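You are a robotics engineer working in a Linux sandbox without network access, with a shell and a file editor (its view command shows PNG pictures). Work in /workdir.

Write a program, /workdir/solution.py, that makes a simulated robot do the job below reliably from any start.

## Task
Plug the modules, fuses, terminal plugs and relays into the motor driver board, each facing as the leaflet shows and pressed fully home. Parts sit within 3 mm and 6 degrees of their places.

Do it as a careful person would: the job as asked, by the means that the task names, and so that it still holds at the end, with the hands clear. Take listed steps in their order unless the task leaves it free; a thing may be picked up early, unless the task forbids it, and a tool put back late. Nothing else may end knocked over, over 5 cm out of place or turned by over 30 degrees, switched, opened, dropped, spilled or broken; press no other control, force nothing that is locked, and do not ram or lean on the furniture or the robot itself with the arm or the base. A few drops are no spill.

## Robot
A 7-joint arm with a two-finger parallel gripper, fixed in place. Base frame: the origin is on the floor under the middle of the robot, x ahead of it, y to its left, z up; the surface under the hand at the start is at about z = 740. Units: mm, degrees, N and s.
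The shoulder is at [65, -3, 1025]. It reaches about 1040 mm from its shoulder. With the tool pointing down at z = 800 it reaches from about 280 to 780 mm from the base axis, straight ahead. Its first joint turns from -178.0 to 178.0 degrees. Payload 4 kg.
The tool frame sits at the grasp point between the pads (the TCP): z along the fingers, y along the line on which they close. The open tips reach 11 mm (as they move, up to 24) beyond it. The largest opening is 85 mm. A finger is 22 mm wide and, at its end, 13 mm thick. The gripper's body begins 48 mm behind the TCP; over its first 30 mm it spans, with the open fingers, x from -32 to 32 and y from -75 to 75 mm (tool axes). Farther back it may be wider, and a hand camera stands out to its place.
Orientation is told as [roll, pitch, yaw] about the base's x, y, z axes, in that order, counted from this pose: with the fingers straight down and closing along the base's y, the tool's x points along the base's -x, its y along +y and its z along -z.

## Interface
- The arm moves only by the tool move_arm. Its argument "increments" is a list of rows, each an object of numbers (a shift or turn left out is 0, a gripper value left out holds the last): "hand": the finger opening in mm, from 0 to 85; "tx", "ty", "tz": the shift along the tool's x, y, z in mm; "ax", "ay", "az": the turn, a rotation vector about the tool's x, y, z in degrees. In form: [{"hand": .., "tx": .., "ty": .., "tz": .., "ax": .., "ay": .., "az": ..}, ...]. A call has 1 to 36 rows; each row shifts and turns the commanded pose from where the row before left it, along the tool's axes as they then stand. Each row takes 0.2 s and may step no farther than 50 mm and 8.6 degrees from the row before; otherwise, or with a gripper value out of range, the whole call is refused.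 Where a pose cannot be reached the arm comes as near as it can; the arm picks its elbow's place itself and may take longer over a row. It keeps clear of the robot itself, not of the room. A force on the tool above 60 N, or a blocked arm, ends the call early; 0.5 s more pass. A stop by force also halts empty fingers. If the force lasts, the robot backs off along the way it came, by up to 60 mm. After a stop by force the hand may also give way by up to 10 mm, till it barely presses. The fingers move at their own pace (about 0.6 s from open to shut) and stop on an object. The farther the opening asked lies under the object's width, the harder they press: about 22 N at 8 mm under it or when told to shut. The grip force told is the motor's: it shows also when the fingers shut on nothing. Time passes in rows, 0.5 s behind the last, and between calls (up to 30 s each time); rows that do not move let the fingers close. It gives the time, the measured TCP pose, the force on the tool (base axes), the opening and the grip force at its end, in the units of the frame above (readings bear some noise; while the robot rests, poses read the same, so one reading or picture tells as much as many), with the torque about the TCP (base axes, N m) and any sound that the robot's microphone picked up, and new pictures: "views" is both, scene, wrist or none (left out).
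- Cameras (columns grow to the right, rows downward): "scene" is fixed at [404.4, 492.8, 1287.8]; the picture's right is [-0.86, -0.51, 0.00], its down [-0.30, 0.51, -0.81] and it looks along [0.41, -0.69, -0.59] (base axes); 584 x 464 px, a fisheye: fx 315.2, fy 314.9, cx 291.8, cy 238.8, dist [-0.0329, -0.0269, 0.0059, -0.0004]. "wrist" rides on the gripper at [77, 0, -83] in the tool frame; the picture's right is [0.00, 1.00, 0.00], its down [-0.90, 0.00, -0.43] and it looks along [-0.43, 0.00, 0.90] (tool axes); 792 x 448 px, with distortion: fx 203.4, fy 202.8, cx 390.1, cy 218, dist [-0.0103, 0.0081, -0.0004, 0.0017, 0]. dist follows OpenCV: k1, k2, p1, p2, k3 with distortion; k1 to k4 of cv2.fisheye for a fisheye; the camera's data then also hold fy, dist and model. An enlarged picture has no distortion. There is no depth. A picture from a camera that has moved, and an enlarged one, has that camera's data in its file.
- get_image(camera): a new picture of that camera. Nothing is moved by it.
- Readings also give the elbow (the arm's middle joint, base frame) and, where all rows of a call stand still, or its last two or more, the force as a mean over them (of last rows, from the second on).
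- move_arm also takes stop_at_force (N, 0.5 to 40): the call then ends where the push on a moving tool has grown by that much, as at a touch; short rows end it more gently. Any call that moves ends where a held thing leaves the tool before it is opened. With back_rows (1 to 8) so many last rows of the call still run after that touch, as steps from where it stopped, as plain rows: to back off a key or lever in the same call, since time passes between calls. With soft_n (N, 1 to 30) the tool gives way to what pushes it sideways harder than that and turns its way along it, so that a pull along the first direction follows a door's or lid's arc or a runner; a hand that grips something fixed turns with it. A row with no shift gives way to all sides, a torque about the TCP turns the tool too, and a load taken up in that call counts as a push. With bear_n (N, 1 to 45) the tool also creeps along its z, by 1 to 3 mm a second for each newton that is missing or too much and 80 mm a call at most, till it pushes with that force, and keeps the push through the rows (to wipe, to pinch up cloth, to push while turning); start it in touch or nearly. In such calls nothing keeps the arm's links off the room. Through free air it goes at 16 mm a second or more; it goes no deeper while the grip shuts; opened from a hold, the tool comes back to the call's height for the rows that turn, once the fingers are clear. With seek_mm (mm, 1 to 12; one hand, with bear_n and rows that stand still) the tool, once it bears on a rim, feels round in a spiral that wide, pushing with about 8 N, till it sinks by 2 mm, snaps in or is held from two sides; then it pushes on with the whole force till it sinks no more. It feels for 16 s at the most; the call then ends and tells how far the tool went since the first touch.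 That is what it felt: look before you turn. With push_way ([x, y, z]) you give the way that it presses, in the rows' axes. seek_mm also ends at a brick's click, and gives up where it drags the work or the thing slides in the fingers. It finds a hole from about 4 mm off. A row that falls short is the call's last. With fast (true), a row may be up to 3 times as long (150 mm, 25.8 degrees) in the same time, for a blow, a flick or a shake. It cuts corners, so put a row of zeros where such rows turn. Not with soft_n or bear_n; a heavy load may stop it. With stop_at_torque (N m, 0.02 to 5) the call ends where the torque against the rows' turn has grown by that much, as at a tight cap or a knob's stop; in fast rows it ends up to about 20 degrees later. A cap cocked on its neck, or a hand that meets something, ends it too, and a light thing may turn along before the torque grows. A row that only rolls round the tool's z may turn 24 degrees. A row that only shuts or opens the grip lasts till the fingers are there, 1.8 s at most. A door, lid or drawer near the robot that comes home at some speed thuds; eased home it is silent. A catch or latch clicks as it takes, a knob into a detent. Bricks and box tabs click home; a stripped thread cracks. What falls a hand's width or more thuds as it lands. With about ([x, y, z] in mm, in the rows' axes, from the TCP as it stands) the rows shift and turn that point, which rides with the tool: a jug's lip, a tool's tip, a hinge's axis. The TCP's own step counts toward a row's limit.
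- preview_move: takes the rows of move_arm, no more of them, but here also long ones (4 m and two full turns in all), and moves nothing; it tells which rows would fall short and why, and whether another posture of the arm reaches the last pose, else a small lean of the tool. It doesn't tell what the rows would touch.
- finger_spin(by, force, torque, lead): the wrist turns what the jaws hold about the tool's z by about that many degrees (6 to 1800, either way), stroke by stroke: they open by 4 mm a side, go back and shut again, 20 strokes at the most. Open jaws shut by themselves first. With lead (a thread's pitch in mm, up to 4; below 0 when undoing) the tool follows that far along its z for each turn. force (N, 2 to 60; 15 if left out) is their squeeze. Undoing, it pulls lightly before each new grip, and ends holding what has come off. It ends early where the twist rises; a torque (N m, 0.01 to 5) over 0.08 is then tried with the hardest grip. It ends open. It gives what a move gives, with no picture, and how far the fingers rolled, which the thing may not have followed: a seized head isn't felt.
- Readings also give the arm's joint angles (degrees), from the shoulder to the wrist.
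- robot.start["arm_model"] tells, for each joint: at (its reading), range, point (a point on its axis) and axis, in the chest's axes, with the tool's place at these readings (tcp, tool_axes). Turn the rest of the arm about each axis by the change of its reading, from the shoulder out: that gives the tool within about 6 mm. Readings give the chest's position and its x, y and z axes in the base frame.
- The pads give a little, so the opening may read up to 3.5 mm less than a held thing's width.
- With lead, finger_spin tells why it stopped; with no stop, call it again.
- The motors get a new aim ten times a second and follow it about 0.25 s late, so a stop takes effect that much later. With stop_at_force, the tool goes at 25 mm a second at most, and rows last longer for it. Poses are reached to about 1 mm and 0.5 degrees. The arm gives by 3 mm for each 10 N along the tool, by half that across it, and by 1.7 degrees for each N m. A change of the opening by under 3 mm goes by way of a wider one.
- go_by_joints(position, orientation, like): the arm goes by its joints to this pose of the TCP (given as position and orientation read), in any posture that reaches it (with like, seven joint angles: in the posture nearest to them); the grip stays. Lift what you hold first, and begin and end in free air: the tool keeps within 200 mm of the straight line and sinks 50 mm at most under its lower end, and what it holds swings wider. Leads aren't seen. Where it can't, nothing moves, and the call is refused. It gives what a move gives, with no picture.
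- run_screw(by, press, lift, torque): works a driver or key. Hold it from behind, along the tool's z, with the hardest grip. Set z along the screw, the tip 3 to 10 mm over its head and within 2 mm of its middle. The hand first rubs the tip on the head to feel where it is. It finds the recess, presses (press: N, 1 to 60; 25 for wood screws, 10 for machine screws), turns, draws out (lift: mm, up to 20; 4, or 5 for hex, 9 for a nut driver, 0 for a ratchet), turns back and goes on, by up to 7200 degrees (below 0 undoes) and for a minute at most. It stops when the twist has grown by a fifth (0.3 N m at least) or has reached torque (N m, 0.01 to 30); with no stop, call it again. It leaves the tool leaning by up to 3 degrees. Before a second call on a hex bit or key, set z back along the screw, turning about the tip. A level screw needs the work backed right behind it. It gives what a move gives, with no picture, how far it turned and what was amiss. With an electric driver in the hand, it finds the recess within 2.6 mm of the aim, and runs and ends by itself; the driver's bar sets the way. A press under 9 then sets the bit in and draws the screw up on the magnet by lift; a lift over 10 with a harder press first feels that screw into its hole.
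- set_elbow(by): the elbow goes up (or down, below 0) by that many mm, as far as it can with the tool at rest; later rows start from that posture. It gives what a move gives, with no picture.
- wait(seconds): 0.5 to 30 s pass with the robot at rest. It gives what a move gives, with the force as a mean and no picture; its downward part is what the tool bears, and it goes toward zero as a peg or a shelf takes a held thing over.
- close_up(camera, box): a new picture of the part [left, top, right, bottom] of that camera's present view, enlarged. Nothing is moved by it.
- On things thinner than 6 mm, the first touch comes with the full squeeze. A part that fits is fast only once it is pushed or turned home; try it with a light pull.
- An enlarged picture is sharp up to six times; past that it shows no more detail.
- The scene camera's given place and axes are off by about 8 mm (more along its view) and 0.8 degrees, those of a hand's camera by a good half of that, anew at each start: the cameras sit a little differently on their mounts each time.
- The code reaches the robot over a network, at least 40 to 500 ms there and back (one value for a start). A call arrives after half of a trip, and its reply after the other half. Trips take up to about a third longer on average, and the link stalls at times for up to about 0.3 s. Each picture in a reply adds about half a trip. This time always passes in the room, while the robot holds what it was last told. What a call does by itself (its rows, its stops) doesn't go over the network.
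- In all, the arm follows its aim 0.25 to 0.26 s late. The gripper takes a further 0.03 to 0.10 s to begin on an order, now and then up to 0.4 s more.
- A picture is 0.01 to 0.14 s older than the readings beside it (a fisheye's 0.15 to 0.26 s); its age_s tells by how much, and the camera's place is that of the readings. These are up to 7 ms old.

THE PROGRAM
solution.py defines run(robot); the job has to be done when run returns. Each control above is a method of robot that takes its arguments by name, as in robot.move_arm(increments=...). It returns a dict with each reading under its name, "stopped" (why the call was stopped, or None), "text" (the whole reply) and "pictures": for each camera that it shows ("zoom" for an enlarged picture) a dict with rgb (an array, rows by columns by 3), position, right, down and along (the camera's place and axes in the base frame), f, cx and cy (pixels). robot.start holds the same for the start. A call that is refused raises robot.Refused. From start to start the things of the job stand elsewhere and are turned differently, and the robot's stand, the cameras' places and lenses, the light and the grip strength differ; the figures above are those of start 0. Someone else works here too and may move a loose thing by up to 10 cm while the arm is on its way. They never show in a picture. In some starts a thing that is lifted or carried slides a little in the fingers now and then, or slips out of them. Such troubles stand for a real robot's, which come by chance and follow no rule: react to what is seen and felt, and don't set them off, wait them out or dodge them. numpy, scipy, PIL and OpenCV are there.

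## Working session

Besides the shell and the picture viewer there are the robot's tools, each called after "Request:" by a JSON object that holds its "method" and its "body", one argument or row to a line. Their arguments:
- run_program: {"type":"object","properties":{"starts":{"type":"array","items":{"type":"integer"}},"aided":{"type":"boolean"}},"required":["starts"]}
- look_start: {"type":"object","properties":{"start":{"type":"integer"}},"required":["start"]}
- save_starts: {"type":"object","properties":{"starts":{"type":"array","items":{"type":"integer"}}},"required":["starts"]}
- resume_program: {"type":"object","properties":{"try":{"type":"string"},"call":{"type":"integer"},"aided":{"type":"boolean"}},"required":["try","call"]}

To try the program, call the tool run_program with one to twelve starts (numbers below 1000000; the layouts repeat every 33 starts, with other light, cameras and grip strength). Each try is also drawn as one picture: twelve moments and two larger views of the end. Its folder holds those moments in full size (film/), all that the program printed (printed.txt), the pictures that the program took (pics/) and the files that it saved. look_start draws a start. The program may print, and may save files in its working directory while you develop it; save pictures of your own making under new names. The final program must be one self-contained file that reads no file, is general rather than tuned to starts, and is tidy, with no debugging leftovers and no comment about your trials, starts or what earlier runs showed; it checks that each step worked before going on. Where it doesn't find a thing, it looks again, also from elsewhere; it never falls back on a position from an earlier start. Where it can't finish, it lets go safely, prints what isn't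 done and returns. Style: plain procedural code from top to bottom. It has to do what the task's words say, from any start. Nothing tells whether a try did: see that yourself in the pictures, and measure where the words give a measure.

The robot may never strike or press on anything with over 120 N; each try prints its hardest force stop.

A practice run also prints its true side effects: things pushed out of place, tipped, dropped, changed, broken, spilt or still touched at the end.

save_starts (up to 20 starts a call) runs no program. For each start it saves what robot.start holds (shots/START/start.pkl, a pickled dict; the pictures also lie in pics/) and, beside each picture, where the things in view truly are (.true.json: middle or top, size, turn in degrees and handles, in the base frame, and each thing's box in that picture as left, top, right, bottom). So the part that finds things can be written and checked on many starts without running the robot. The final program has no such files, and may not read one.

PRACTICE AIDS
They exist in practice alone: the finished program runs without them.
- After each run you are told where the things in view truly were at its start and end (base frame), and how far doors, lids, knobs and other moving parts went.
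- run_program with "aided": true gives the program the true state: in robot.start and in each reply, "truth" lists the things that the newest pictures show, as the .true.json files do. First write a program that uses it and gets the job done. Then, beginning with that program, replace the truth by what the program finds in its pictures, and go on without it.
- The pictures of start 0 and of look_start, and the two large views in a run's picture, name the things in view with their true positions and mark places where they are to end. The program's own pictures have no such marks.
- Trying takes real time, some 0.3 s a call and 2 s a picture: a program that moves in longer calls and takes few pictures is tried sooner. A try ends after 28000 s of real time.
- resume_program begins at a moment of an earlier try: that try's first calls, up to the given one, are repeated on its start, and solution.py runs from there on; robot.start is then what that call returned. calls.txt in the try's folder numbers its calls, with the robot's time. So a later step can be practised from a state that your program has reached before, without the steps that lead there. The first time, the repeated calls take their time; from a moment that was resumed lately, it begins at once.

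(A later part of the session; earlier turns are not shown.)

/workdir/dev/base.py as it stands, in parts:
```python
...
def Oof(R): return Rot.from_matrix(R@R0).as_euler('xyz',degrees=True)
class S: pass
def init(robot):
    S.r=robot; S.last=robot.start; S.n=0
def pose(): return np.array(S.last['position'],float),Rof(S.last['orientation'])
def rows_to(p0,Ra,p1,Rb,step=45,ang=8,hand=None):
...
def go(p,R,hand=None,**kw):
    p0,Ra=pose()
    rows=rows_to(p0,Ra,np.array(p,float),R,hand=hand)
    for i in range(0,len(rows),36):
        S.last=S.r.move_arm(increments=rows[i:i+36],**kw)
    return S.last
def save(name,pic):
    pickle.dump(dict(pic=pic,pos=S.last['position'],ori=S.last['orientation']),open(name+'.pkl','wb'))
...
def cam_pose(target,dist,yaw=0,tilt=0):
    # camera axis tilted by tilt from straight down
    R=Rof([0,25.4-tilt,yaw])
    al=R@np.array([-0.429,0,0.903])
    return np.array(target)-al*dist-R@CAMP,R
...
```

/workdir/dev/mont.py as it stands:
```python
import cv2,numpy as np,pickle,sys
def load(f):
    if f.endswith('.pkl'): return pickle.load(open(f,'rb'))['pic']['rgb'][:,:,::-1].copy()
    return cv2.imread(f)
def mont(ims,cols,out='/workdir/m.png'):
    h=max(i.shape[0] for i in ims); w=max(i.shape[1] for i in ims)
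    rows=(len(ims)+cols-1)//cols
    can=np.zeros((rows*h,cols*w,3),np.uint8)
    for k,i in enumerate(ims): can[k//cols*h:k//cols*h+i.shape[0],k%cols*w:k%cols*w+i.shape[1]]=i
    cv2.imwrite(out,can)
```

View /workdir/m.png

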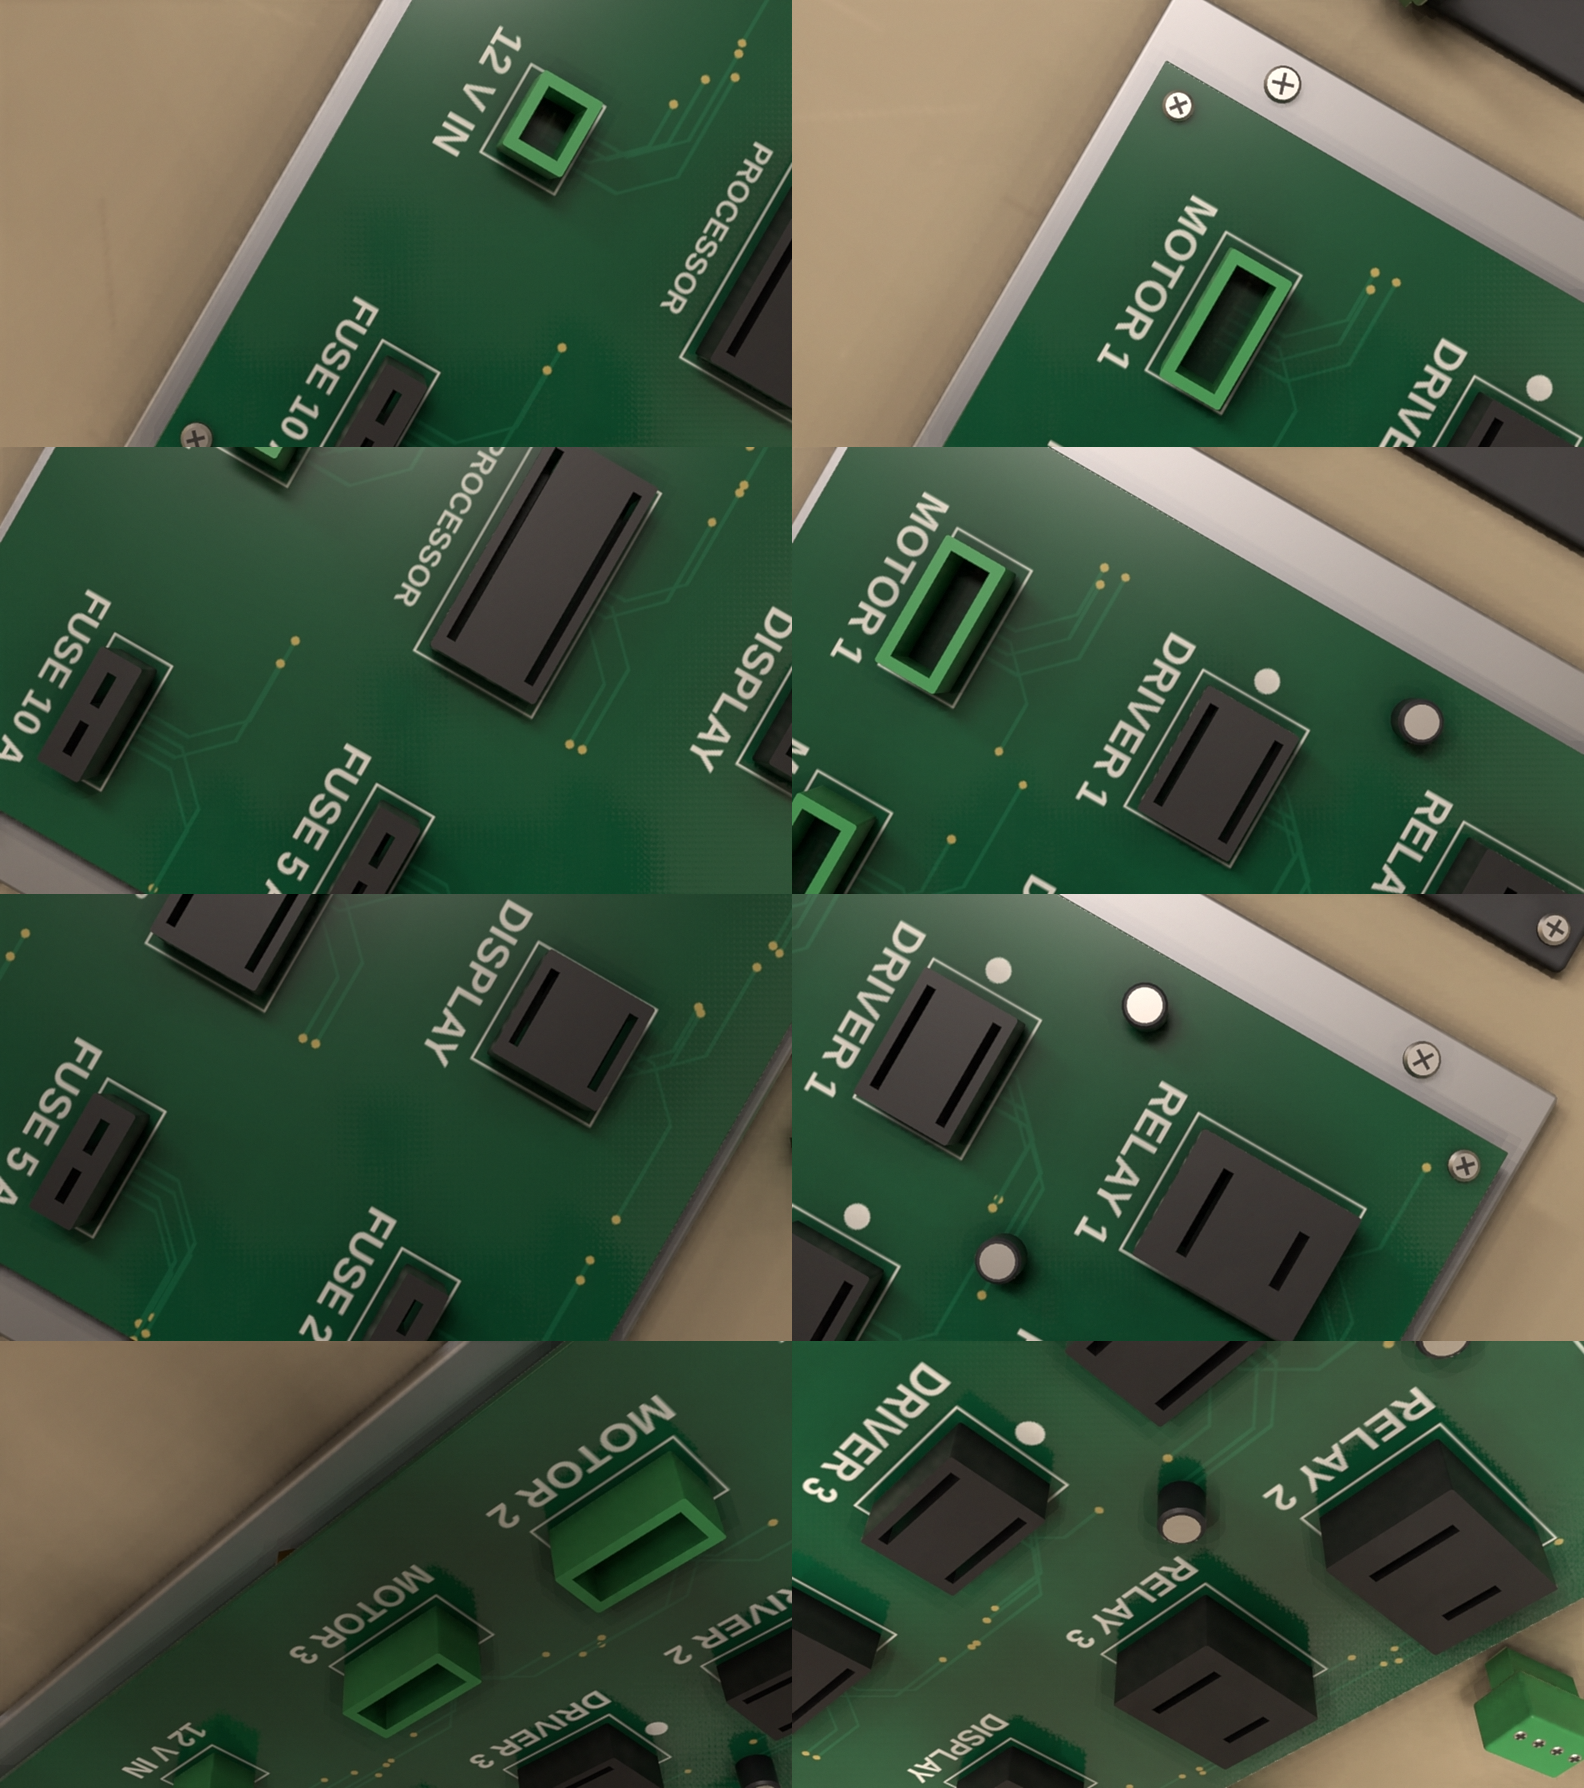

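View /workdir/m2.png

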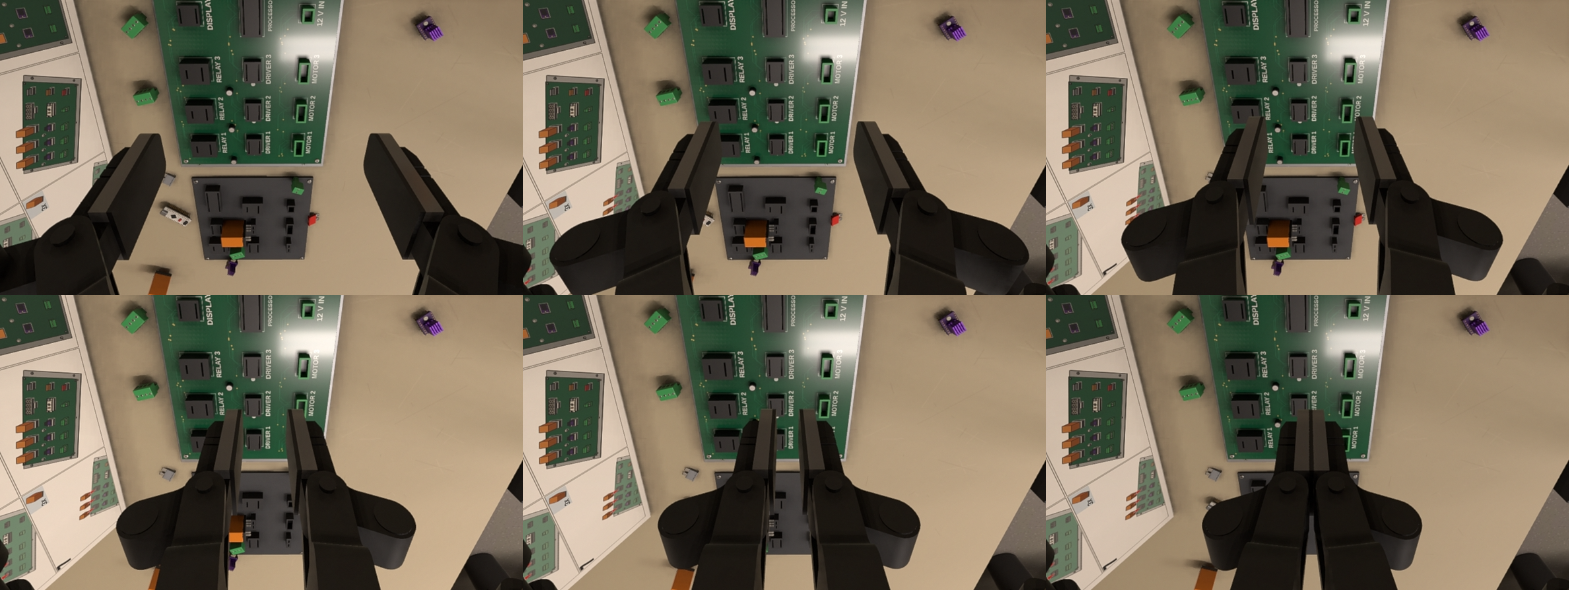

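```bash
cd /workdir; cat > dev/ba.py <<'EOF'
import cv2,numpy as np,pickle,sys
from scipy.spatial.transform import Rotation as Rot
from scipy.optimize import least_squares
def L(f): return pickle.load(open(f,'rb'))['pic']
def cam(p,c):
    R=np.array([p['right'],p['down'],p['along']]); u,_,vt=np.linalg.svd(R); R=u@vt
    pos=np.array(p['position'])+R.T@c[3:6]
    R=Rot.from_rotvec(c[:3]).as_matrix()@R
    f=p['f']*(1+(c[6] if len(c)>6 else 0))
    return R,pos,np.array([[f,0,p['cx']],[0,f,p['cy']],[0,0,1]])
def Hplane(p,c,z):
    R,pos,K=cam(p,c); return K@np.c_[R[:,0],R[:,1],R@(np.array([0,0,z])-pos)]
def warp(p,c,z,x0,y0,w,h,s):
    A=np.array([[0,-1/s,x0],[-1/s,0,y0],[0,0,1]])
    H=Hplane(p,c,z)@A
    return cv2.warpPerspective(p['rgb'],H,(w,h),flags=cv2.INTER_CUBIC|cv2.WARP_INVERSE_MAP),H
def proj(p,c,X):
    R,pos,K=cam(p,c); q=(X-pos)@R.T@K.T; return q[:,:2]/q[:,2:]
def rays(p,c,uv):
    R,pos,K=cam(p,c); d=np.c_[uv,np.ones(len(uv))]@np.linalg.inv(K).T@R; return pos,d/np.linalg.norm(d,axis=1)[:,None]
def onplane(p,c,uv,z):
    o,d=rays(p,c,uv); return o+d*((z-o[2])/d[:,2])[:,None]
if __name__=='__main__':
    P=[L(f'runs/004_start3/b{i:02d}.pkl') for i in range(25)]
    c=np.zeros(7); z=746
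    sift=cv2.SIFT_create(1500)
    F=[]
    for p in P:
        w,H=warp(p,c,z,660,170,1400,880,4)
        g=w[:,:,0]; m=cv2.erode((w.sum(2)>0).astype(np.uint8),np.ones((15,15)))
        k,d=sift.detectAndCompute(g,m); xy=np.array([a.pt for a in k])
        F.append((xy,d,cv2.perspectiveTransform(xy[None],H)[0]))
    M=[]
    for i in range(25):
        for j in range(i):
            a,b=F[i],F[j]
            D=np.linalg.norm(a[0][:,None]-b[0],axis=2)<70
            dd=np.sqrt(np.maximum((a[1]**2).sum(1)[:,None]+(b[1]**2).sum(1)-2*a[1]@b[1].T,0))+1e4*~D
            o=np.argsort(dd,1)[:,:2]; r=np.arange(len(o))
            ok=(dd[r,o[:,0]]<.7*dd[r,o[:,1]])&(dd[r,o[:,0]]<220)
            if ok.sum()<12: continue
            A,inl=cv2.estimateAffine2D(a[0][ok],b[0][o[ok,0]],ransacReprojThreshold=1.5)
            if A is None or inl.sum()<12: continue
            ii=r[ok][inl[:,0]>0][:40]; M.append((i,j,a[2][ii],b[2][o[ii,0]]))
    print(len(M))
    def res(x,usef=1):
        c=x[:7].copy(); c[6]*=usef
        return np.concatenate([(onplane(P[i],c,u,x[7])-onplane(P[j],c,v,x[7]))[:,:2].ravel() for i,j,u,v in M])
    for usef in (0,1):
        s=least_squares(res,np.r_[c,z],loss='cauchy',f_scale=.2,x_scale=[.01]*3+[2]*3+[.01,2],args=(usef,))
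        print(np.degrees(s.x[:3]),s.x[3:],np.median(abs(s.fun)))
    c=s.x[:7]; z=s.x[7]
    for k in range(25):
        e=[(onplane(P[i],c,u,z)-onplane(P[j],c,v,z))[:,:2]*(1 if i==k else -1) for i,j,u,v in M if k in(i,j)]
        if e: print(k,len(e),np.median(np.vstack(e),0).round(2))
    pickle.dump((s.x,M),open('dev/cal3.pkl','wb'))
EOF
time python3 dev/ba.py
```

```text
168
[ 0.10762596 -0.26978314 -0.08663697] [-1.69715451e+00 -3.80231972e+00  6.09702672e+00  1.95637677e-23
  7.53162990e+02] 0.1436018423341281
[ 0.10837374 -0.27107587 -0.08638514] [-1.70393255e+00 -3.80663661e+00  5.93654988e+00  7.71863780e-04
  7.53161036e+02] 0.1431883339365001
0 10 [-0.16 -0.33]
1 13 [0.08 0.09]
2 10 [ 0.02 -0.14]
3 12 [-0.25  0.24]
4 13 [-0.13 -0.17]
5 11 [-0.31 -0.11]
6 10 [ 0.18 -0.05]
7 12 [0.1  0.02]
8 10 [0.06 0.1 ]
9 9 [ 0.16 -0.05]
10 12 [0.06 0.03]
11 9 [0.08 0.19]
12 11 [-0.19  0.1 ]
13 15 [-0.19 -0.  ]
14 11 [ 0.06 -0.02]
15 12 [0.13 0.19]
16 14 [ 0.24 -0.07]
17 13 [0.02 0.06]
18 24 [0.02 0.07]
19 23 [-0.11 -0.06]
20 19 [-0.03 -0.1 ]
21 17 [-0.15  0.12]
22 13 [ 0.18 -0.44]
23 13 [-0.08 -0.04]
24 20 [ 0.12 -0.03]
real	1m0.395s
user	0m46.758s
sys	0m21.507s
```

```bash
cd /workdir; cat > dev/mos.py <<'EOF'
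import sys; sys.path.insert(0,'dev')
from ba import *
x,M=pickle.load(open('dev/cal3.pkl','rb')); c=x[:7]; z=x[7]
P=[L(f'runs/004_start3/b{i:02d}.pkl') for i in range(25)]
W=[]
for i in list(range(9))+[18,19,21,22]:
    w,H=warp(P[i],c,z,650,150,1600,1000,5)
    m=cv2.erode((w.sum(2)>0).astype(np.uint8),np.ones((9,9)))
    w=w.astype(np.float32); w[m==0]=np.nan; W.append(w)
a=np.nanmean(W[:9],0); b=np.nanmedian(W[9:],0); a[np.isnan(a)]=b[np.isnan(a)]
cv2.imwrite('m.png',np.nan_to_num(a).astype(np.uint8)[:,:,::-1])
EOF
python3 dev/mos.py 2>/dev/null
```

```text
(no output)
```

View /workdir/m.png

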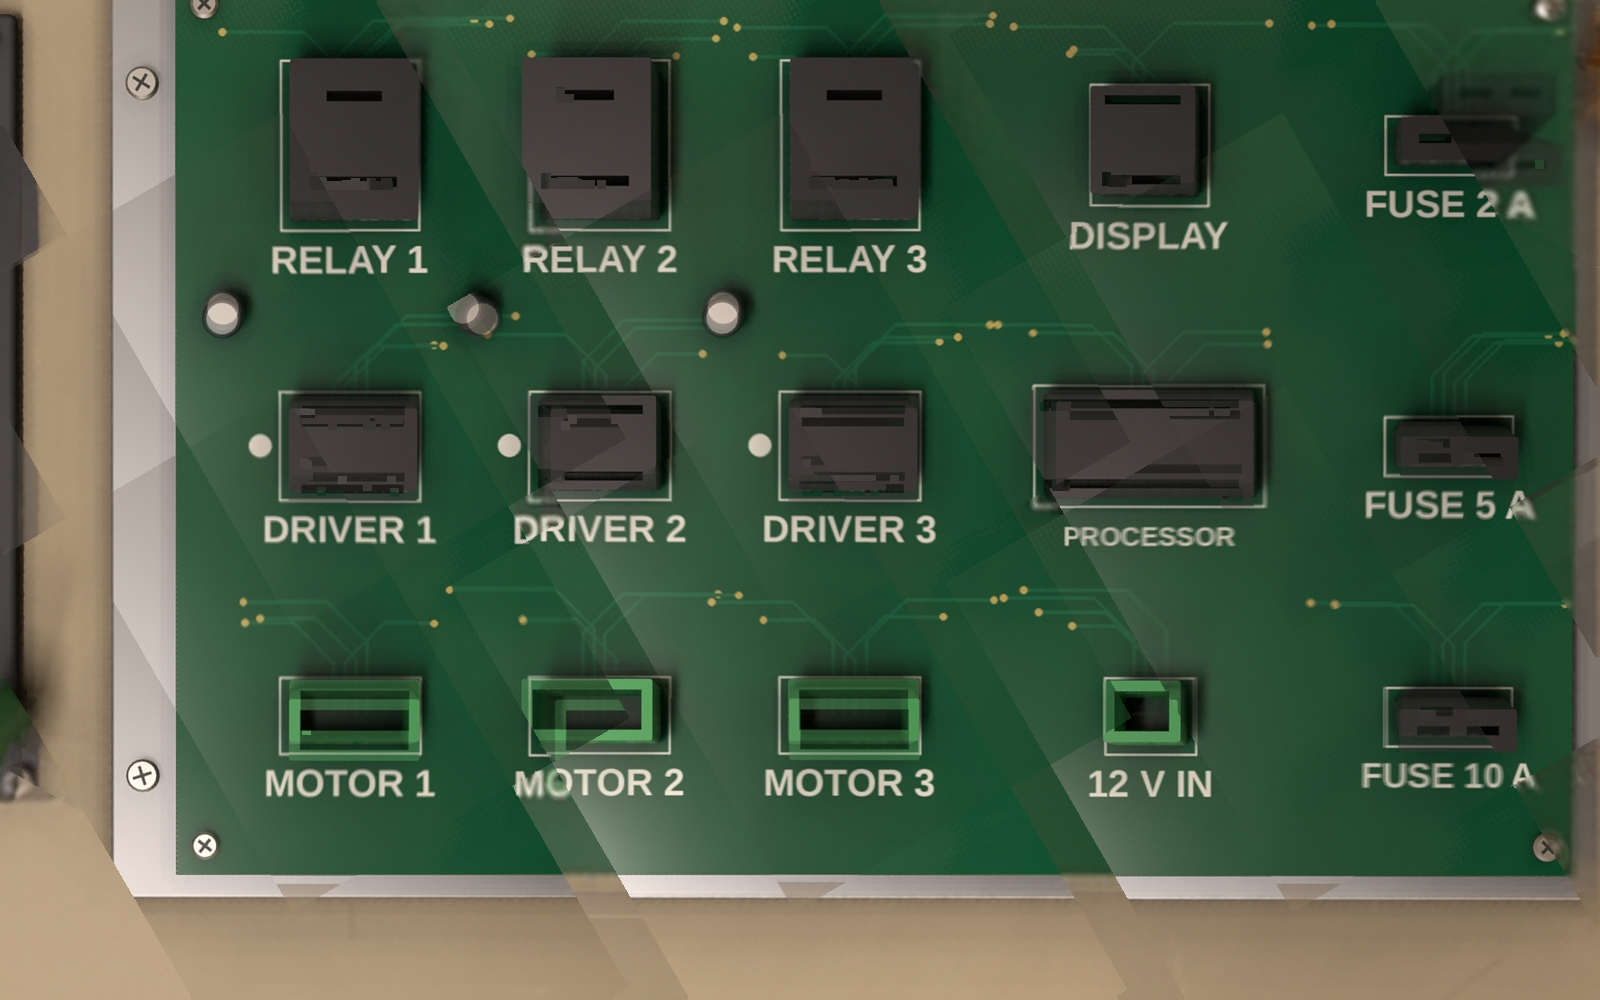

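```bash
cd /workdir; python3 -c "
import pickle,numpy as np
for i in range(0,20,2):
    s=pickle.load(open(f'shots/{i}/start.pkl','rb')); m=s['arm_model']; P=np.array(m['point'])+s['chest position']; w=s['pictures']['wrist']
    print(i,s['chest position'],s['chest axes'][0],P[0].round(),P[1].round(),np.linalg.norm(P[3]-P[1]).round(),np.linalg.norm(P[5]-P[3]).round(),np.linalg.norm(np.array(m['tcp'])+s['chest position']-P[5]).round(),s['joint angles'],w['f'],w['fy'],w['cx'],w['cy'],w['dist'],w['rgb'].shape, (w['position']-s['position']).round(1), w['along'])
"
cat > dev/kin.py <<'EOF'
SHOULDER=np.array([60.,0,1025]); L1,L2,L3=420.8,314.4,309.5
LIM=np.array([175,126,175,145,175,117,175.])
def rz(a):
    a=np.radians(a); c,s=np.cos(a),np.sin(a); return np.array([[c,-s,0],[s,c,0],[0,0,1]])
def ry(a):
    a=np.radians(a); c,s=np.cos(a),np.sin(a); return np.array([[c,0,s],[0,1,0],[-s,0,c]])
def fk(q):
    A=rz(q[0])@ry(q[1]); e=SHOULDER+L1*A[:,2]
    A=A@rz(-q[2])@ry(q[3]); w=e+L2*A[:,2]
    A=A@rz(-q[4])@ry(q[5])@rz(180-q[6])
    return w+L3*A[:,2],A,e,w
def ik(p,R,j3=0):
    w=p-L3*R[:,2]-SHOULDER
    c=(w@w-L1**2-L2**2)/(2*L1*L2)
    if abs(c)>0.985: return None
    j4=np.degrees(np.arccos(c)); v=np.array([0,0,L1])+rz(-j3)@ry(j4)@[0,0,L2]
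    r2=w[0]**2+w[1]**2-v[1]**2
    if r2<=0: return None
    r=np.sqrt(r2); j1=np.degrees(np.arctan2(w[1],w[0])-np.arctan2(v[1],r)); j2=np.degrees(np.arctan2(r,w[2])-np.arctan2(v[0],v[2]))
    B=(rz(j1)@ry(j2)@rz(-j3)@ry(j4)).T@R@rz(180)
    j5=-np.degrees(np.arctan2(B[1,2],B[0,2])); j6=np.degrees(np.arccos(np.clip(B[2,2],-1,1))); j7=-np.degrees(np.arctan2(B[2,1],-B[2,0]))
    q=np.array([j1,j2,j3,j4,j5,j6,j7])
    return q if (abs(q)<LIM-3).all() else None
def goj(p,R,q=None,hand=None):
    p=np.array(p,float)
    if q is None: q=next(x for x in (ik(p,R,j) for j in (0,30,-30,60,-60)) if x is not None)
    q0=np.array(S.last['joint angles']); p0,Ra=pose()
    ts=np.linspace(0,1,200); F=[fk(q0+(q-q0)*t) for t in ts]
    dp=p0-F[0][0]; dr=Rot.from_matrix(F[0][1].T@Ra).as_rotvec()
    W=[(f[0]+dp*(1-t),f[1]@Rot.from_rotvec(dr*(1-t)).as_matrix()) for f,t in zip(F,ts)]
    d=[max(np.linalg.norm(b[0]-a[0])/46,np.degrees(Rot.from_matrix(a[1].T@b[1]).magnitude())/7.6) for a,b in zip(W,W[1:])]
    s=np.r_[0,np.cumsum(d)]; n=max(1,int(np.ceil(s[-1])))
    K=[W[min(199,np.searchsorted(s,x-1e-9))] for x in np.linspace(0,s[-1],n+1)]
    rows=sum((rows_to(*a,*b,step=49.5,ang=8.5,hand=hand) for a,b in zip(K,K[1:])),[])+[{}]
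    for i in range(0,len(rows),36): S.last=S.r.move_arm(increments=rows[i:i+36])
    return q
EOF
cat dev/base.py dev/kin.py > solution.py; cat >> solution.py <<'EOF'
def run(robot):
    init(robot)
    p,R=pose(); go([p[0],p[1],1080],R)
    k=0
    for x,y in ((450,300),(450,0),(450,-300),(620,-300),(620,0),(620,300)):
        p,R=cam_pose([x,y,740],450,180,0)
        t=time.time()
        if k%2: q=goj(p,R)
        else:
            q=ik(p,R); S.last=robot.go_by_joints(position=list(p),orientation=list(Oof(R)),like=list(q))
        print(q.round(),S.last['joint angles'],(S.last['position']-p).round(1),S.last['orientation'],S.last['time'],time.time()-t)
        z=robot.close_up(camera='wrist',box=[198,45,594,269]); save('s%d'%k,z['pictures']['zoom']); k+=1
        pickle.dump(z.get('truth'),open('truth%d.pkl'%k,'wb'))
EOF
```

```text
0 [-0.0, 0.1, 1024.9] [1.0, 0.0, 0.0] [ 60.   0. 897.] [  64.   -3. 1025.] 421.0 314.0 310.0 [56.9, 18.2, -2.6, 92.0, 0.9, 69.8, 120.3] 203.4 202.8 390.1 218.0 [-0.0103  0.0081 -0.0004  0.0017  0.    ] (448, 792, 3) [-76.8  -0.8  82.3] [ 4.292e-01 -3.000e-04 -9.033e-01]
2 [0.2, -0.0, 1024.8] [1.0, 0.0, 0.0] [ 60.   0. 896.] [  63.   -5. 1025.] 421.0 314.0 310.0 [28.6, 22.8, -14.4, 84.0, 5.7, 73.9, 136.5] 203.4 202.8 390.1 218.0 [-0.0103  0.0081 -0.0004  0.0017  0.    ] (448, 792, 3) [-77.5  -0.6  82.5] [ 0.4301 -0.001  -0.9027]
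4 [-0.0, -0.1, 1024.8] [1.0, 0.0, 0.0] [ 60.  -0. 896.] [  59.   -5. 1025.] 421.0 314.0 310.0 [-9.3, 34.6, -46.9, 81.8, 25.5, 74.6, 140.7] 203.4 202.8 390.1 218.0 [-0.0103  0.0081 -0.0004  0.0017  0.    ] (448, 792, 3) [-76.6  -0.6  82.4] [ 4.292e-01  5.000e-04 -9.032e-01]
6 [0.1, -0.0, 1024.9] [1.0, 0.0, 0.0] [ 60.   0. 897.] [ 6.500e+01 -1.000e+00  1.025e+03] 421.0 314.0 310.0 [75.1, 18.1, 0.2, 95.0, -0.1, 67.0, 105.2] 203.4 202.8 390.1 218.0 [-0.0103  0.0081 -0.0004  0.0017  0.    ] (448, 792, 3) [-77.2   0.9  82.1] [ 4.313e-01  2.000e-04 -9.022e-01]
8 [-0.0, 0.0, 1024.7] [1.0, 0.0, 0.0] [ 60.   0. 896.] [  64.   -3. 1025.] 421.0 314.0 310.0 [57.8, 16.5, -2.4, 85.2, 0.7, 78.3, 119.7] 203.4 202.8 390.1 218.0 [-0.0103  0.0081 -0.0004  0.0017  0.    ] (448, 792, 3) [-77.6  -0.2  82.2] [ 0.4288  0.     -0.9034]
10 [-0.1, -0.0, 1024.7] [1.0, 0.0, 0.0] [ 60.   0. 896.] [  65.   -2. 1025.] 421.0 314.0 310.0 [73.0, 16.0, 0.0, 94.1, 0.0, 69.9, 107.0] 203.4 202.8 390.1 218.0 [-0.0103  0.0081 -0.0004  0.0017  0.    ] (448, 792, 3) [-77.2  -0.1  82.5] [ 4.302e-01  3.000e-04 -9.028e-01]
12 [-0.1, -0.1, 1024.8] [1.0, 0.0, 0.0] [ 60.  -0. 896.] [  59.   -5. 1025.] 421.0 314.0 310.0 [-10.4, 28.2, 33.6, 79.1, -15.5, 77.3, -135.8] 203.4 202.8 390.1 218.0 [-0.0103  0.0081 -0.0004  0.0017  0.    ] (448, 792, 3) [-76.9  -0.5  82.2] [ 4.308e-01 -2.000e-04 -9.024e-01]
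14 [-0.1, -0.1, 1024.8] [1.0, 0.0, 0.0] [ 60.  -0. 896.] [  57.   -5. 1025.] 421.0 314.0 310.0 [-32.6, 26.0, -62.1, 80.9, 22.8, 86.5, 151.6] 203.4 202.8 390.1 218.0 [-0.0103  0.0081 -0.0004  0.0017  0.    ] (448, 792, 3) [-76.7  -0.7  82. ] [ 4.308e-01 -6.000e-04 -9.025e-01]
16 [0.1, 0.0, 1024.8] [1.0, 0.0, 0.0] [ 60.   0. 896.] [  58.   -5. 1025.] 421.0 314.0 310.0 [-28.6, 34.6, -52.0, 79.4, 27.2, 78.9, 156.5] 203.4 202.8 390.1 218.0 [-0.0103  0.0081 -0.0004  0.0017  0.    ] (448, 792, 3) [-77.4  -0.5  82.5] [ 4.307e-01 -5.000e-04 -9.025e-01]
18 [0.1, -0.0, 1024.7] [1.0, 0.0, 0.0] [ 60.   0. 896.] [  56.   -4. 1025.] 421.0 314.0 310.0 [-44.8, 37.9, -91.1, 83.9, 38.1, 95.5, 137.7] 203.4 202.8 390.1 218.0 [-0.0103  0.0081 -0.0004  0.0017  0.    ] (448, 792, 3) [-76.9   0.1  80. ] [ 4.304e-01  6.000e-04 -9.026e-01]
```

Request:
{"method": "run_program", "body": {
  "starts": [4,7,9,12],
  "aided": true
}}

```text
start 4: the program ran to its end; ended at 29 s after 13 calls; force stops 0; side effects: none; picture: runs/005_start4/film.png
truly, at the start (base frame, mm): plug-in relay middle [497.0, 367.0, 765.0], turned -19.0 degrees; plug-in relay middle [419.0, 262.0, 761.0], turned -125.0 degrees; plug-in relay middle [691.0, 272.0, 751.0], turned 176.0 degrees; stepper driver middle [792.0, 479.0, 751.0], turned -148.0 degrees; stepper driver middle [380.0, 469.0, 751.0], turned 146.0 degrees; stepper driver middle [699.0, 53.0, 747.0], turned 129.0 degrees; wide terminal plug middle [665.0, 444.0, 750.0], turned -15.0 degrees; wide terminal plug middle [656.0, -128.0, 750.0], turned 166.0 degrees; display module middle [505.0, -187.0, 749.0], turned 122.0 degrees; processor module middle [326.0, 431.0, 747.0], turned -91.0 degrees; red blade fuse middle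 [429.0, 372.0, 742.0], turned -162.0 degrees; brown blade fuse middle [590.0, -45.0, 746.0], turned 73.0 degrees; grey blade fuse middle [593.0, 440.0, 746.0], turned -78.0 degrees; leaflet middle [845.0, 208.0, 873.0], turned -97.0 degrees
truly, at the end (base frame, mm): plug-in relay middle [497.0, 367.0, 765.0], turned -19.0 degrees; plug-in relay middle [419.0, 262.0, 761.0], turned -125.0 degrees; plug-in relay middle [691.0, 272.0, 751.0], turned 176.0 degrees; stepper driver middle [792.0, 479.0, 751.0], turned -148.0 degrees; stepper driver middle [380.0, 469.0, 751.0], turned 146.0 degrees; stepper driver middle [699.0, 53.0, 747.0], turned 129.0 degrees; wide terminal plug middle [665.0, 444.0, 750.0], turned -15.0 degrees; wide terminal plug middle [771.0, -44.0, 750.0], turned -71.0 degrees; wide terminal plug middle [656.0, -128.0, 750.0], turned 166.0 degrees; display module middle [505.0, -187.0, 749.0], turned 122.0 degrees; processor module middle [326.0, 431.0, 747.0], turned -91.0 degrees; narrow terminal plug middle [700.0, 314.0, 750.0], turned -167.0 degrees; red blade fuse middle [429.0, 372.0, 742.0], turned -162.0 degrees; brown blade fuse middle [590.0, -45.0, 746.0], turned 73.0 degrees; grey blade fuse middle [593.0, 440.0, 746.0], turned -78.0 degrees; leaflet middle [845.0, 208.0, 873.0], turned -97.0 degrees
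[ 53.  10.   0.  95.  23.  62. -62.] [52.5, 9.6, -0.5, 94.7, 22.7, 61.9, -61.1] [0.2 0.  0.1] [0.1, 25.1, -179.7] 12.6 6.136606454849243
[  0. -11.   0. 115.   0.  51.  -0.] [29.3, -13.2, 22.6, 116.7, 9.8, 50.2, -11.0] [-0.7  1.3 -3.5] [-0.2, 25.7, 179.7] 15.4 1.5812923908233643
[-53.  10.   0.  95. -23.  62.  62.] [-53.1, 9.6, 0.4, 94.7, -22.8, 62.1, 62.0] [-0.4 -0.4 -0.3] [0.0, 25.1, -179.9] 20.4 2.634850263595581
[-37.  26.   0.  72. -17.  63.  43.] [-38.3, 25.8, -0.8, 72.1, -16.9, 62.3, 42.8] [-0.9 -2.4 -1.2] [0.0, 25.6, 179.8] 22.6 1.2958745956420898
[ 0. 12.  0. 92.  0. 51. -0.] [-2.1, 12.3, -2.5, 91.2, 0.8, 51.4, -0.6] [0.2 0.2 0.2] [0.0, 25.1, 180.0] 26.0 1.902594804763794
[ 37.  26.   0.  72.  17.  63. -43.] [36.9, 25.4, -1.2, 73.3, 18.2, 61.7, -43.6] [-3.9  0.9 -2.8] [0.1, 25.8, -179.8] 28.8 1.6478431224822998

start 7: the program ran to its end; ended at 28 s after 13 calls; force stops 0; side effects: none; picture: runs/005_start7/film.png
truly, at the start (base frame, mm): plug-in relay middle [702.0, 92.0, 761.0], turned -39.0 degrees; plug-in relay middle [687.0, 14.0, 761.0], turned 88.0 degrees; plug-in relay middle [431.0, -229.0, 761.0], turned -22.0 degrees; stepper driver middle [459.0, 225.0, 747.0], turned 90.0 degrees; stepper driver middle [557.0, 367.0, 751.0], turned 23.0 degrees; stepper driver middle [449.0, -131.0, 747.0], turned 55.0 degrees; wide terminal plug middle [476.0, 181.0, 750.0], turned -180.0 degrees; wide terminal plug middle [590.0, -196.0, 750.0], turned -112.0 degrees; wide terminal plug middle [711.0, -106.0, 750.0], turned 75.0 degrees; display module middle [601.0, -381.0, 749.0], turned 49.0 degrees; processor module middle [711.0, 380.0, 747.0], turned -96.0 degrees; narrow terminal plug middle [556.0, 134.0, 750.0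], turned -4.0 degrees; red blade fuse middle [748.0, 241.0, 742.0], turned -75.0 degrees; brown blade fuse middle [499.0, -359.0, 746.0], turned 76.0 degrees; grey blade fuse middle [365.0, -16.0, 742.0], turned -178.0 degrees
truly, at the end (base frame, mm): plug-in relay middle [702.0, 92.0, 761.0], turned -39.0 degrees; plug-in relay middle [687.0, 14.0, 761.0], turned 88.0 degrees; plug-in relay middle [431.0, -229.0, 761.0], turned -22.0 degrees; stepper driver middle [459.0, 225.0, 747.0], turned 90.0 degrees; stepper driver middle [557.0, 367.0, 751.0], turned 23.0 degrees; stepper driver middle [449.0, -131.0, 747.0], turned 55.0 degrees; wide terminal plug middle [476.0, 181.0, 750.0], turned -180.0 degrees; wide terminal plug middle [590.0, -196.0, 750.0], turned -112.0 degrees; wide terminal plug middle [711.0, -106.0, 750.0], turned 75.0 degrees; display module middle [601.0, -381.0, 749.0], turned 49.0 degrees; processor module middle [711.0, 380.0, 747.0], turned -96.0 degrees; narrow terminal plug middle [556.0, 134.0, 750.0], turned -4.0 degrees; red blade fuse middle [748.0, 241.0, 742.0], turned -75.0 degrees; brown blade fuse middle [499.0, -359.0, 746.0], turned 76.0 degrees; grey blade fuse middle [365.0, -16.0, 742.0], turned -178.0 degrees
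[ 53.  10.   0.  95.  23.  62. -62.] [53.8, 9.6, 1.0, 94.7, 22.4, 61.8, -60.8] [ 0.3  0.1 -0.1] [0.1, 25.1, -179.7] 12.1 6.060362100601196
[  0. -11.   0. 115.   0.  51.  -0.] [27.7, -13.6, 21.7, 116.1, 9.2, 51.3, -9.8] [-3.2 -1.2  1.2] [-0.4, 25.6, 179.6] 14.7 1.5110926628112793
[-53.  10.   0.  95. -23.  62.  62.] [-52.1, 9.3, 1.7, 95.1, -23.4, 61.8, 62.5] [-0.3  0.2  0.3] [0.1, 25.5, -179.9] 19.6 2.666862726211548
[-37.  26.   0.  72. -17.  63.  43.] [-38.3, 26.3, -1.8, 71.2, -15.8, 62.7, 41.7] [ 2.8 -0.4 -0.7] [0.1, 25.2, -180.0] 21.5 1.1409964561462402
[ 0. 12.  0. 92.  0. 51. -0.] [-0.2, 12.2, -0.2, 91.5, 0.2, 51.2, -0.3] [-0.   0.6 -0.1] [0.0, 25.2, 179.7] 24.7 1.875169277191162
[ 37.  26.   0.  72.  17.  63. -43.] [36.6, 25.8, -1.5, 72.0, 17.9, 62.6, -42.8] [-1.2  2.2 -0.2] [0.1, 25.5, -179.5] 27.4 2.088318109512329

start 9: the program ran to its end; ended at 29 s after 13 calls; force stops 0; side effects: none; picture: runs/005_start9/film.png
truly, at the start (base frame, mm): plug-in relay middle [384.0, 103.0, 761.0], turned -103.0 degrees; plug-in relay middle [348.0, 254.0, 761.0], turned -112.0 degrees; plug-in relay middle [491.0, -181.0, 765.0], turned 100.0 degrees; stepper driver middle [692.0, 383.0, 751.0], turned 134.0 degrees; stepper driver middle [598.0, 390.0, 755.0], turned -30.0 degrees; stepper driver middle [695.0, -220.0, 751.0], turned -77.0 degrees; wide terminal plug middle [605.0, 288.0, 749.0], turned 112.0 degrees; wide terminal plug middle [368.0, -13.0, 750.0], turned 69.0 degrees; wide terminal plug middle [713.0, -154.0, 750.0], turned -87.0 degrees; display module middle [440.0, 38.0, 749.0], turned -159.0 degrees; processor module middle [454.0, 358.0, 746.0], turned -100.0 degrees; narrow terminal plug middle [456.0, 485.0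, 750.0], turned 135.0 degrees; red blade fuse middle [388.0, 505.0, 742.0], turned 119.0 degrees; brown blade fuse middle [694.0, -35.0, 742.0], turned 25.0 degrees; grey blade fuse middle [663.0, 308.0, 742.0], turned -91.0 degrees; leaflet middle [862.0, 160.0, 873.0], turned -80.0 degrees
truly, at the end (base frame, mm): plug-in relay middle [384.0, 103.0, 761.0], turned -103.0 degrees; plug-in relay middle [348.0, 254.0, 761.0], turned -112.0 degrees; plug-in relay middle [491.0, -181.0, 765.0], turned 100.0 degrees; stepper driver middle [692.0, 383.0, 751.0], turned 134.0 degrees; stepper driver middle [598.0, 390.0, 755.0], turned -30.0 degrees; stepper driver middle [695.0, -220.0, 751.0], turned -77.0 degrees; wide terminal plug middle [605.0, 288.0, 749.0], turned 112.0 degrees; wide terminal plug middle [368.0, -13.0, 750.0], turned 69.0 degrees; wide terminal plug middle [713.0, -154.0, 750.0], turned -87.0 degrees; display module middle [440.0, 38.0, 749.0], turned -159.0 degrees; processor module middle [454.0, 358.0, 746.0], turned -100.0 degrees; narrow terminal plug middle [456.0, 485.0, 750.0], turned 135.0 degrees; red blade fuse middle [388.0, 505.0, 742.0], turned 119.0 degrees; brown blade fuse middle [694.0, -35.0, 742.0], turned 25.0 degrees; grey blade fuse middle [663.0, 308.0, 742.0], turned -91.0 degrees; leaflet middle [862.0, 160.0, 873.0], turned -80.0 degrees
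[ 53.  10.   0.  95.  23.  62. -62.] [50.1, 9.6, -3.4, 94.9, 23.5, 61.8, -61.9] [ 0.3 -0.6 -0.6] [0.0, 25.3, -179.8] 13.1 6.702232837677002
[  0. -11.   0. 115.   0.  51.  -0.] [28.4, -13.5, 21.7, 115.8, 10.0, 51.5, -10.9] [-1.8 -0.8  2.3] [0.2, 25.6, 179.8] 15.6 1.5181424617767334
[-53.  10.   0.  95. -23.  62.  62.] [-54.0, 9.7, -0.7, 94.7, -22.6, 61.9, 61.9] [ 0.1 -0.6 -0.4] [0.1, 25.2, -179.8] 20.1 2.5580098628997803
[-37.  26.   0.  72. -17.  63.  43.] [-38.7, 25.9, -1.9, 72.1, -16.3, 62.2, 42.2] [ 0.3 -0.2 -1.3] [-0.2, 25.6, 179.8] 22.2 1.2584037780761719
[ 0. 12.  0. 92.  0. 51. -0.] [-0.7, 12.2, -0.5, 91.4, -0.1, 51.1, 0.3] [ 0.4 -0.   0.1] [-0.1, 25.2, -180.0] 25.3 1.8978476524353027
[ 37.  26.   0.  72.  17.  63. -43.] [36.1, 26.0, -1.5, 71.9, 17.9, 62.6, -42.9] [ 1.7 -1.  -1.6] [0.1, 25.4, -179.9] 28.4 1.835890293121338

start 12: the program ran to its end; ended at 20 s after 13 calls; force stops 0; side effects: none; picture: runs/005_start12/film.png
truly, at the start (base frame, mm): plug-in relay middle [476.0, 256.0, 754.0], turned 0.0 degrees; plug-in relay middle [433.0, -1.0, 761.0], turned -151.0 degrees; plug-in relay middle [680.0, -33.0, 761.0], turned 77.0 degrees; stepper driver middle [734.0, 287.0, 751.0], turned 106.0 degrees; stepper driver middle [807.0, 305.0, 751.0], turned 119.0 degrees; stepper driver middle [697.0, -128.0, 751.0], turned -165.0 degrees; wide terminal plug middle [420.0, 76.0, 750.0], turned 122.0 degrees; wide terminal plug middle [523.0, -75.0, 755.0], turned 120.0 degrees; wide terminal plug middle [694.0, 87.0, 750.0], turned 119.0 degrees; display module middle [591.0, -301.0, 749.0], turned -166.0 degrees; processor module middle [395.0, 342.0, 747.0], turned -27.0 degrees; narrow terminal plug middle [427.0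, 202.0, 750.0], turned 100.0 degrees; red blade fuse middle [744.0, 371.0, 742.0], turned 67.0 degrees; brown blade fuse middle [649.0, -309.0, 742.0], turned -104.0 degrees; grey blade fuse middle [535.0, 245.0, 744.0], turned 167.0 degrees
truly, at the end (base frame, mm): plug-in relay middle [476.0, 256.0, 754.0], turned 0.0 degrees; plug-in relay middle [433.0, -1.0, 761.0], turned -151.0 degrees; plug-in relay middle [680.0, -33.0, 761.0], turned 77.0 degrees; stepper driver middle [734.0, 287.0, 751.0], turned 106.0 degrees; stepper driver middle [807.0, 305.0, 751.0], turned 119.0 degrees; stepper driver middle [697.0, -128.0, 751.0], turned -165.0 degrees; wide terminal plug middle [420.0, 76.0, 750.0], turned 122.0 degrees; wide terminal plug middle [523.0, -75.0, 755.0], turned 120.0 degrees; wide terminal plug middle [694.0, 87.0, 750.0], turned 119.0 degrees; display module middle [591.0, -301.0, 749.0], turned -166.0 degrees; processor module middle [395.0, 342.0, 747.0], turned -27.0 degrees; narrow terminal plug middle [427.0, 202.0, 750.0], turned 100.0 degrees; red blade fuse middle [744.0, 371.0, 742.0], turned 67.0 degrees; brown blade fuse middle [649.0, -309.0, 742.0], turned -104.0 degrees; grey blade fuse middle [535.0, 245.0, 744.0], turned 167.0 degrees
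[ 53.  10.   0.  95.  23.  62. -62.] [50.3, 9.6, -3.6, 94.9, 24.1, 61.9, -62.7] [-0.1  0.1 -0.1] [0.1, 25.6, 180.0] 5.7 2.861217737197876
[  0. -11.   0. 115.   0.  51.  -0.] [28.2, -12.7, 22.3, 115.8, 8.9, 51.3, -9.4] [-0.1  0.2 -1.2] [-0.2, 25.1, -180.0] 8.3 1.516191005706787
[-53.  10.   0.  95. -23.  62.  62.] [-51.3, 9.5, 2.9, 95.1, -23.8, 62.0, 62.8] [-0.2 -0.6 -0.5] [-0.1, 25.5, 179.9] 12.9 2.629615306854248
[-37.  26.   0.  72. -17.  63.  43.] [-38.1, 25.7, -1.8, 72.0, -15.6, 62.5, 41.4] [0.8 3.3 0.8] [0.2, 25.3, -179.9] 14.8 1.237565279006958
[ 0. 12.  0. 92.  0. 51. -0.] [-0.6, 12.0, -0.7, 91.7, 0.3, 50.9, -0.3] [-0.6  0.7  0.6] [0.0, 25.4, 179.9] 17.8 1.7919111251831055
[ 37.  26.   0.  72.  17.  63. -43.] [36.0, 25.7, -1.8, 72.1, 17.8, 62.6, -42.8] [-0.8 -0.3 -0.4] [-0.1, 25.4, -179.8] 20.1 1.5433316230773926
```

```bash
ls /workdir/runs
```

```text
002_start3
003_start3
004_start3
005_start12
005_start4
005_start7
005_start9
```

```bash
cd /workdir; cat > dev/mos2.py <<'EOF'
import sys; sys.path.insert(0,'dev')
from ba import *
from mont import mont
out=[]
for s in (4,7,9,12):
    P=[L(f'runs/005_start{s}/s{i}.pkl') for i in range(6)]
    can=np.zeros((520,900,3),np.uint8); best=np.full((520,900),1e9)
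    for p in P:
        w,H=warp(p,np.zeros(7),745,950,600,900,520,.8)
        v,u=np.mgrid[:520,:900]; q=np.stack([u,v,np.ones_like(u)],-1)@H.T; a=q[...,0]/q[...,2]; b=q[...,1]/q[...,2]
        d=np.hypot(a-396,(b-200)*1.5); d[w.sum(2)==0]=1e10
        m=d<best; can[m]=w[m]; best[m]=d[m]
    out.append(can[:,:,::-1])
mont(out,2)
EOF
python3 dev/mos2.py
```

```text
(no output)
```

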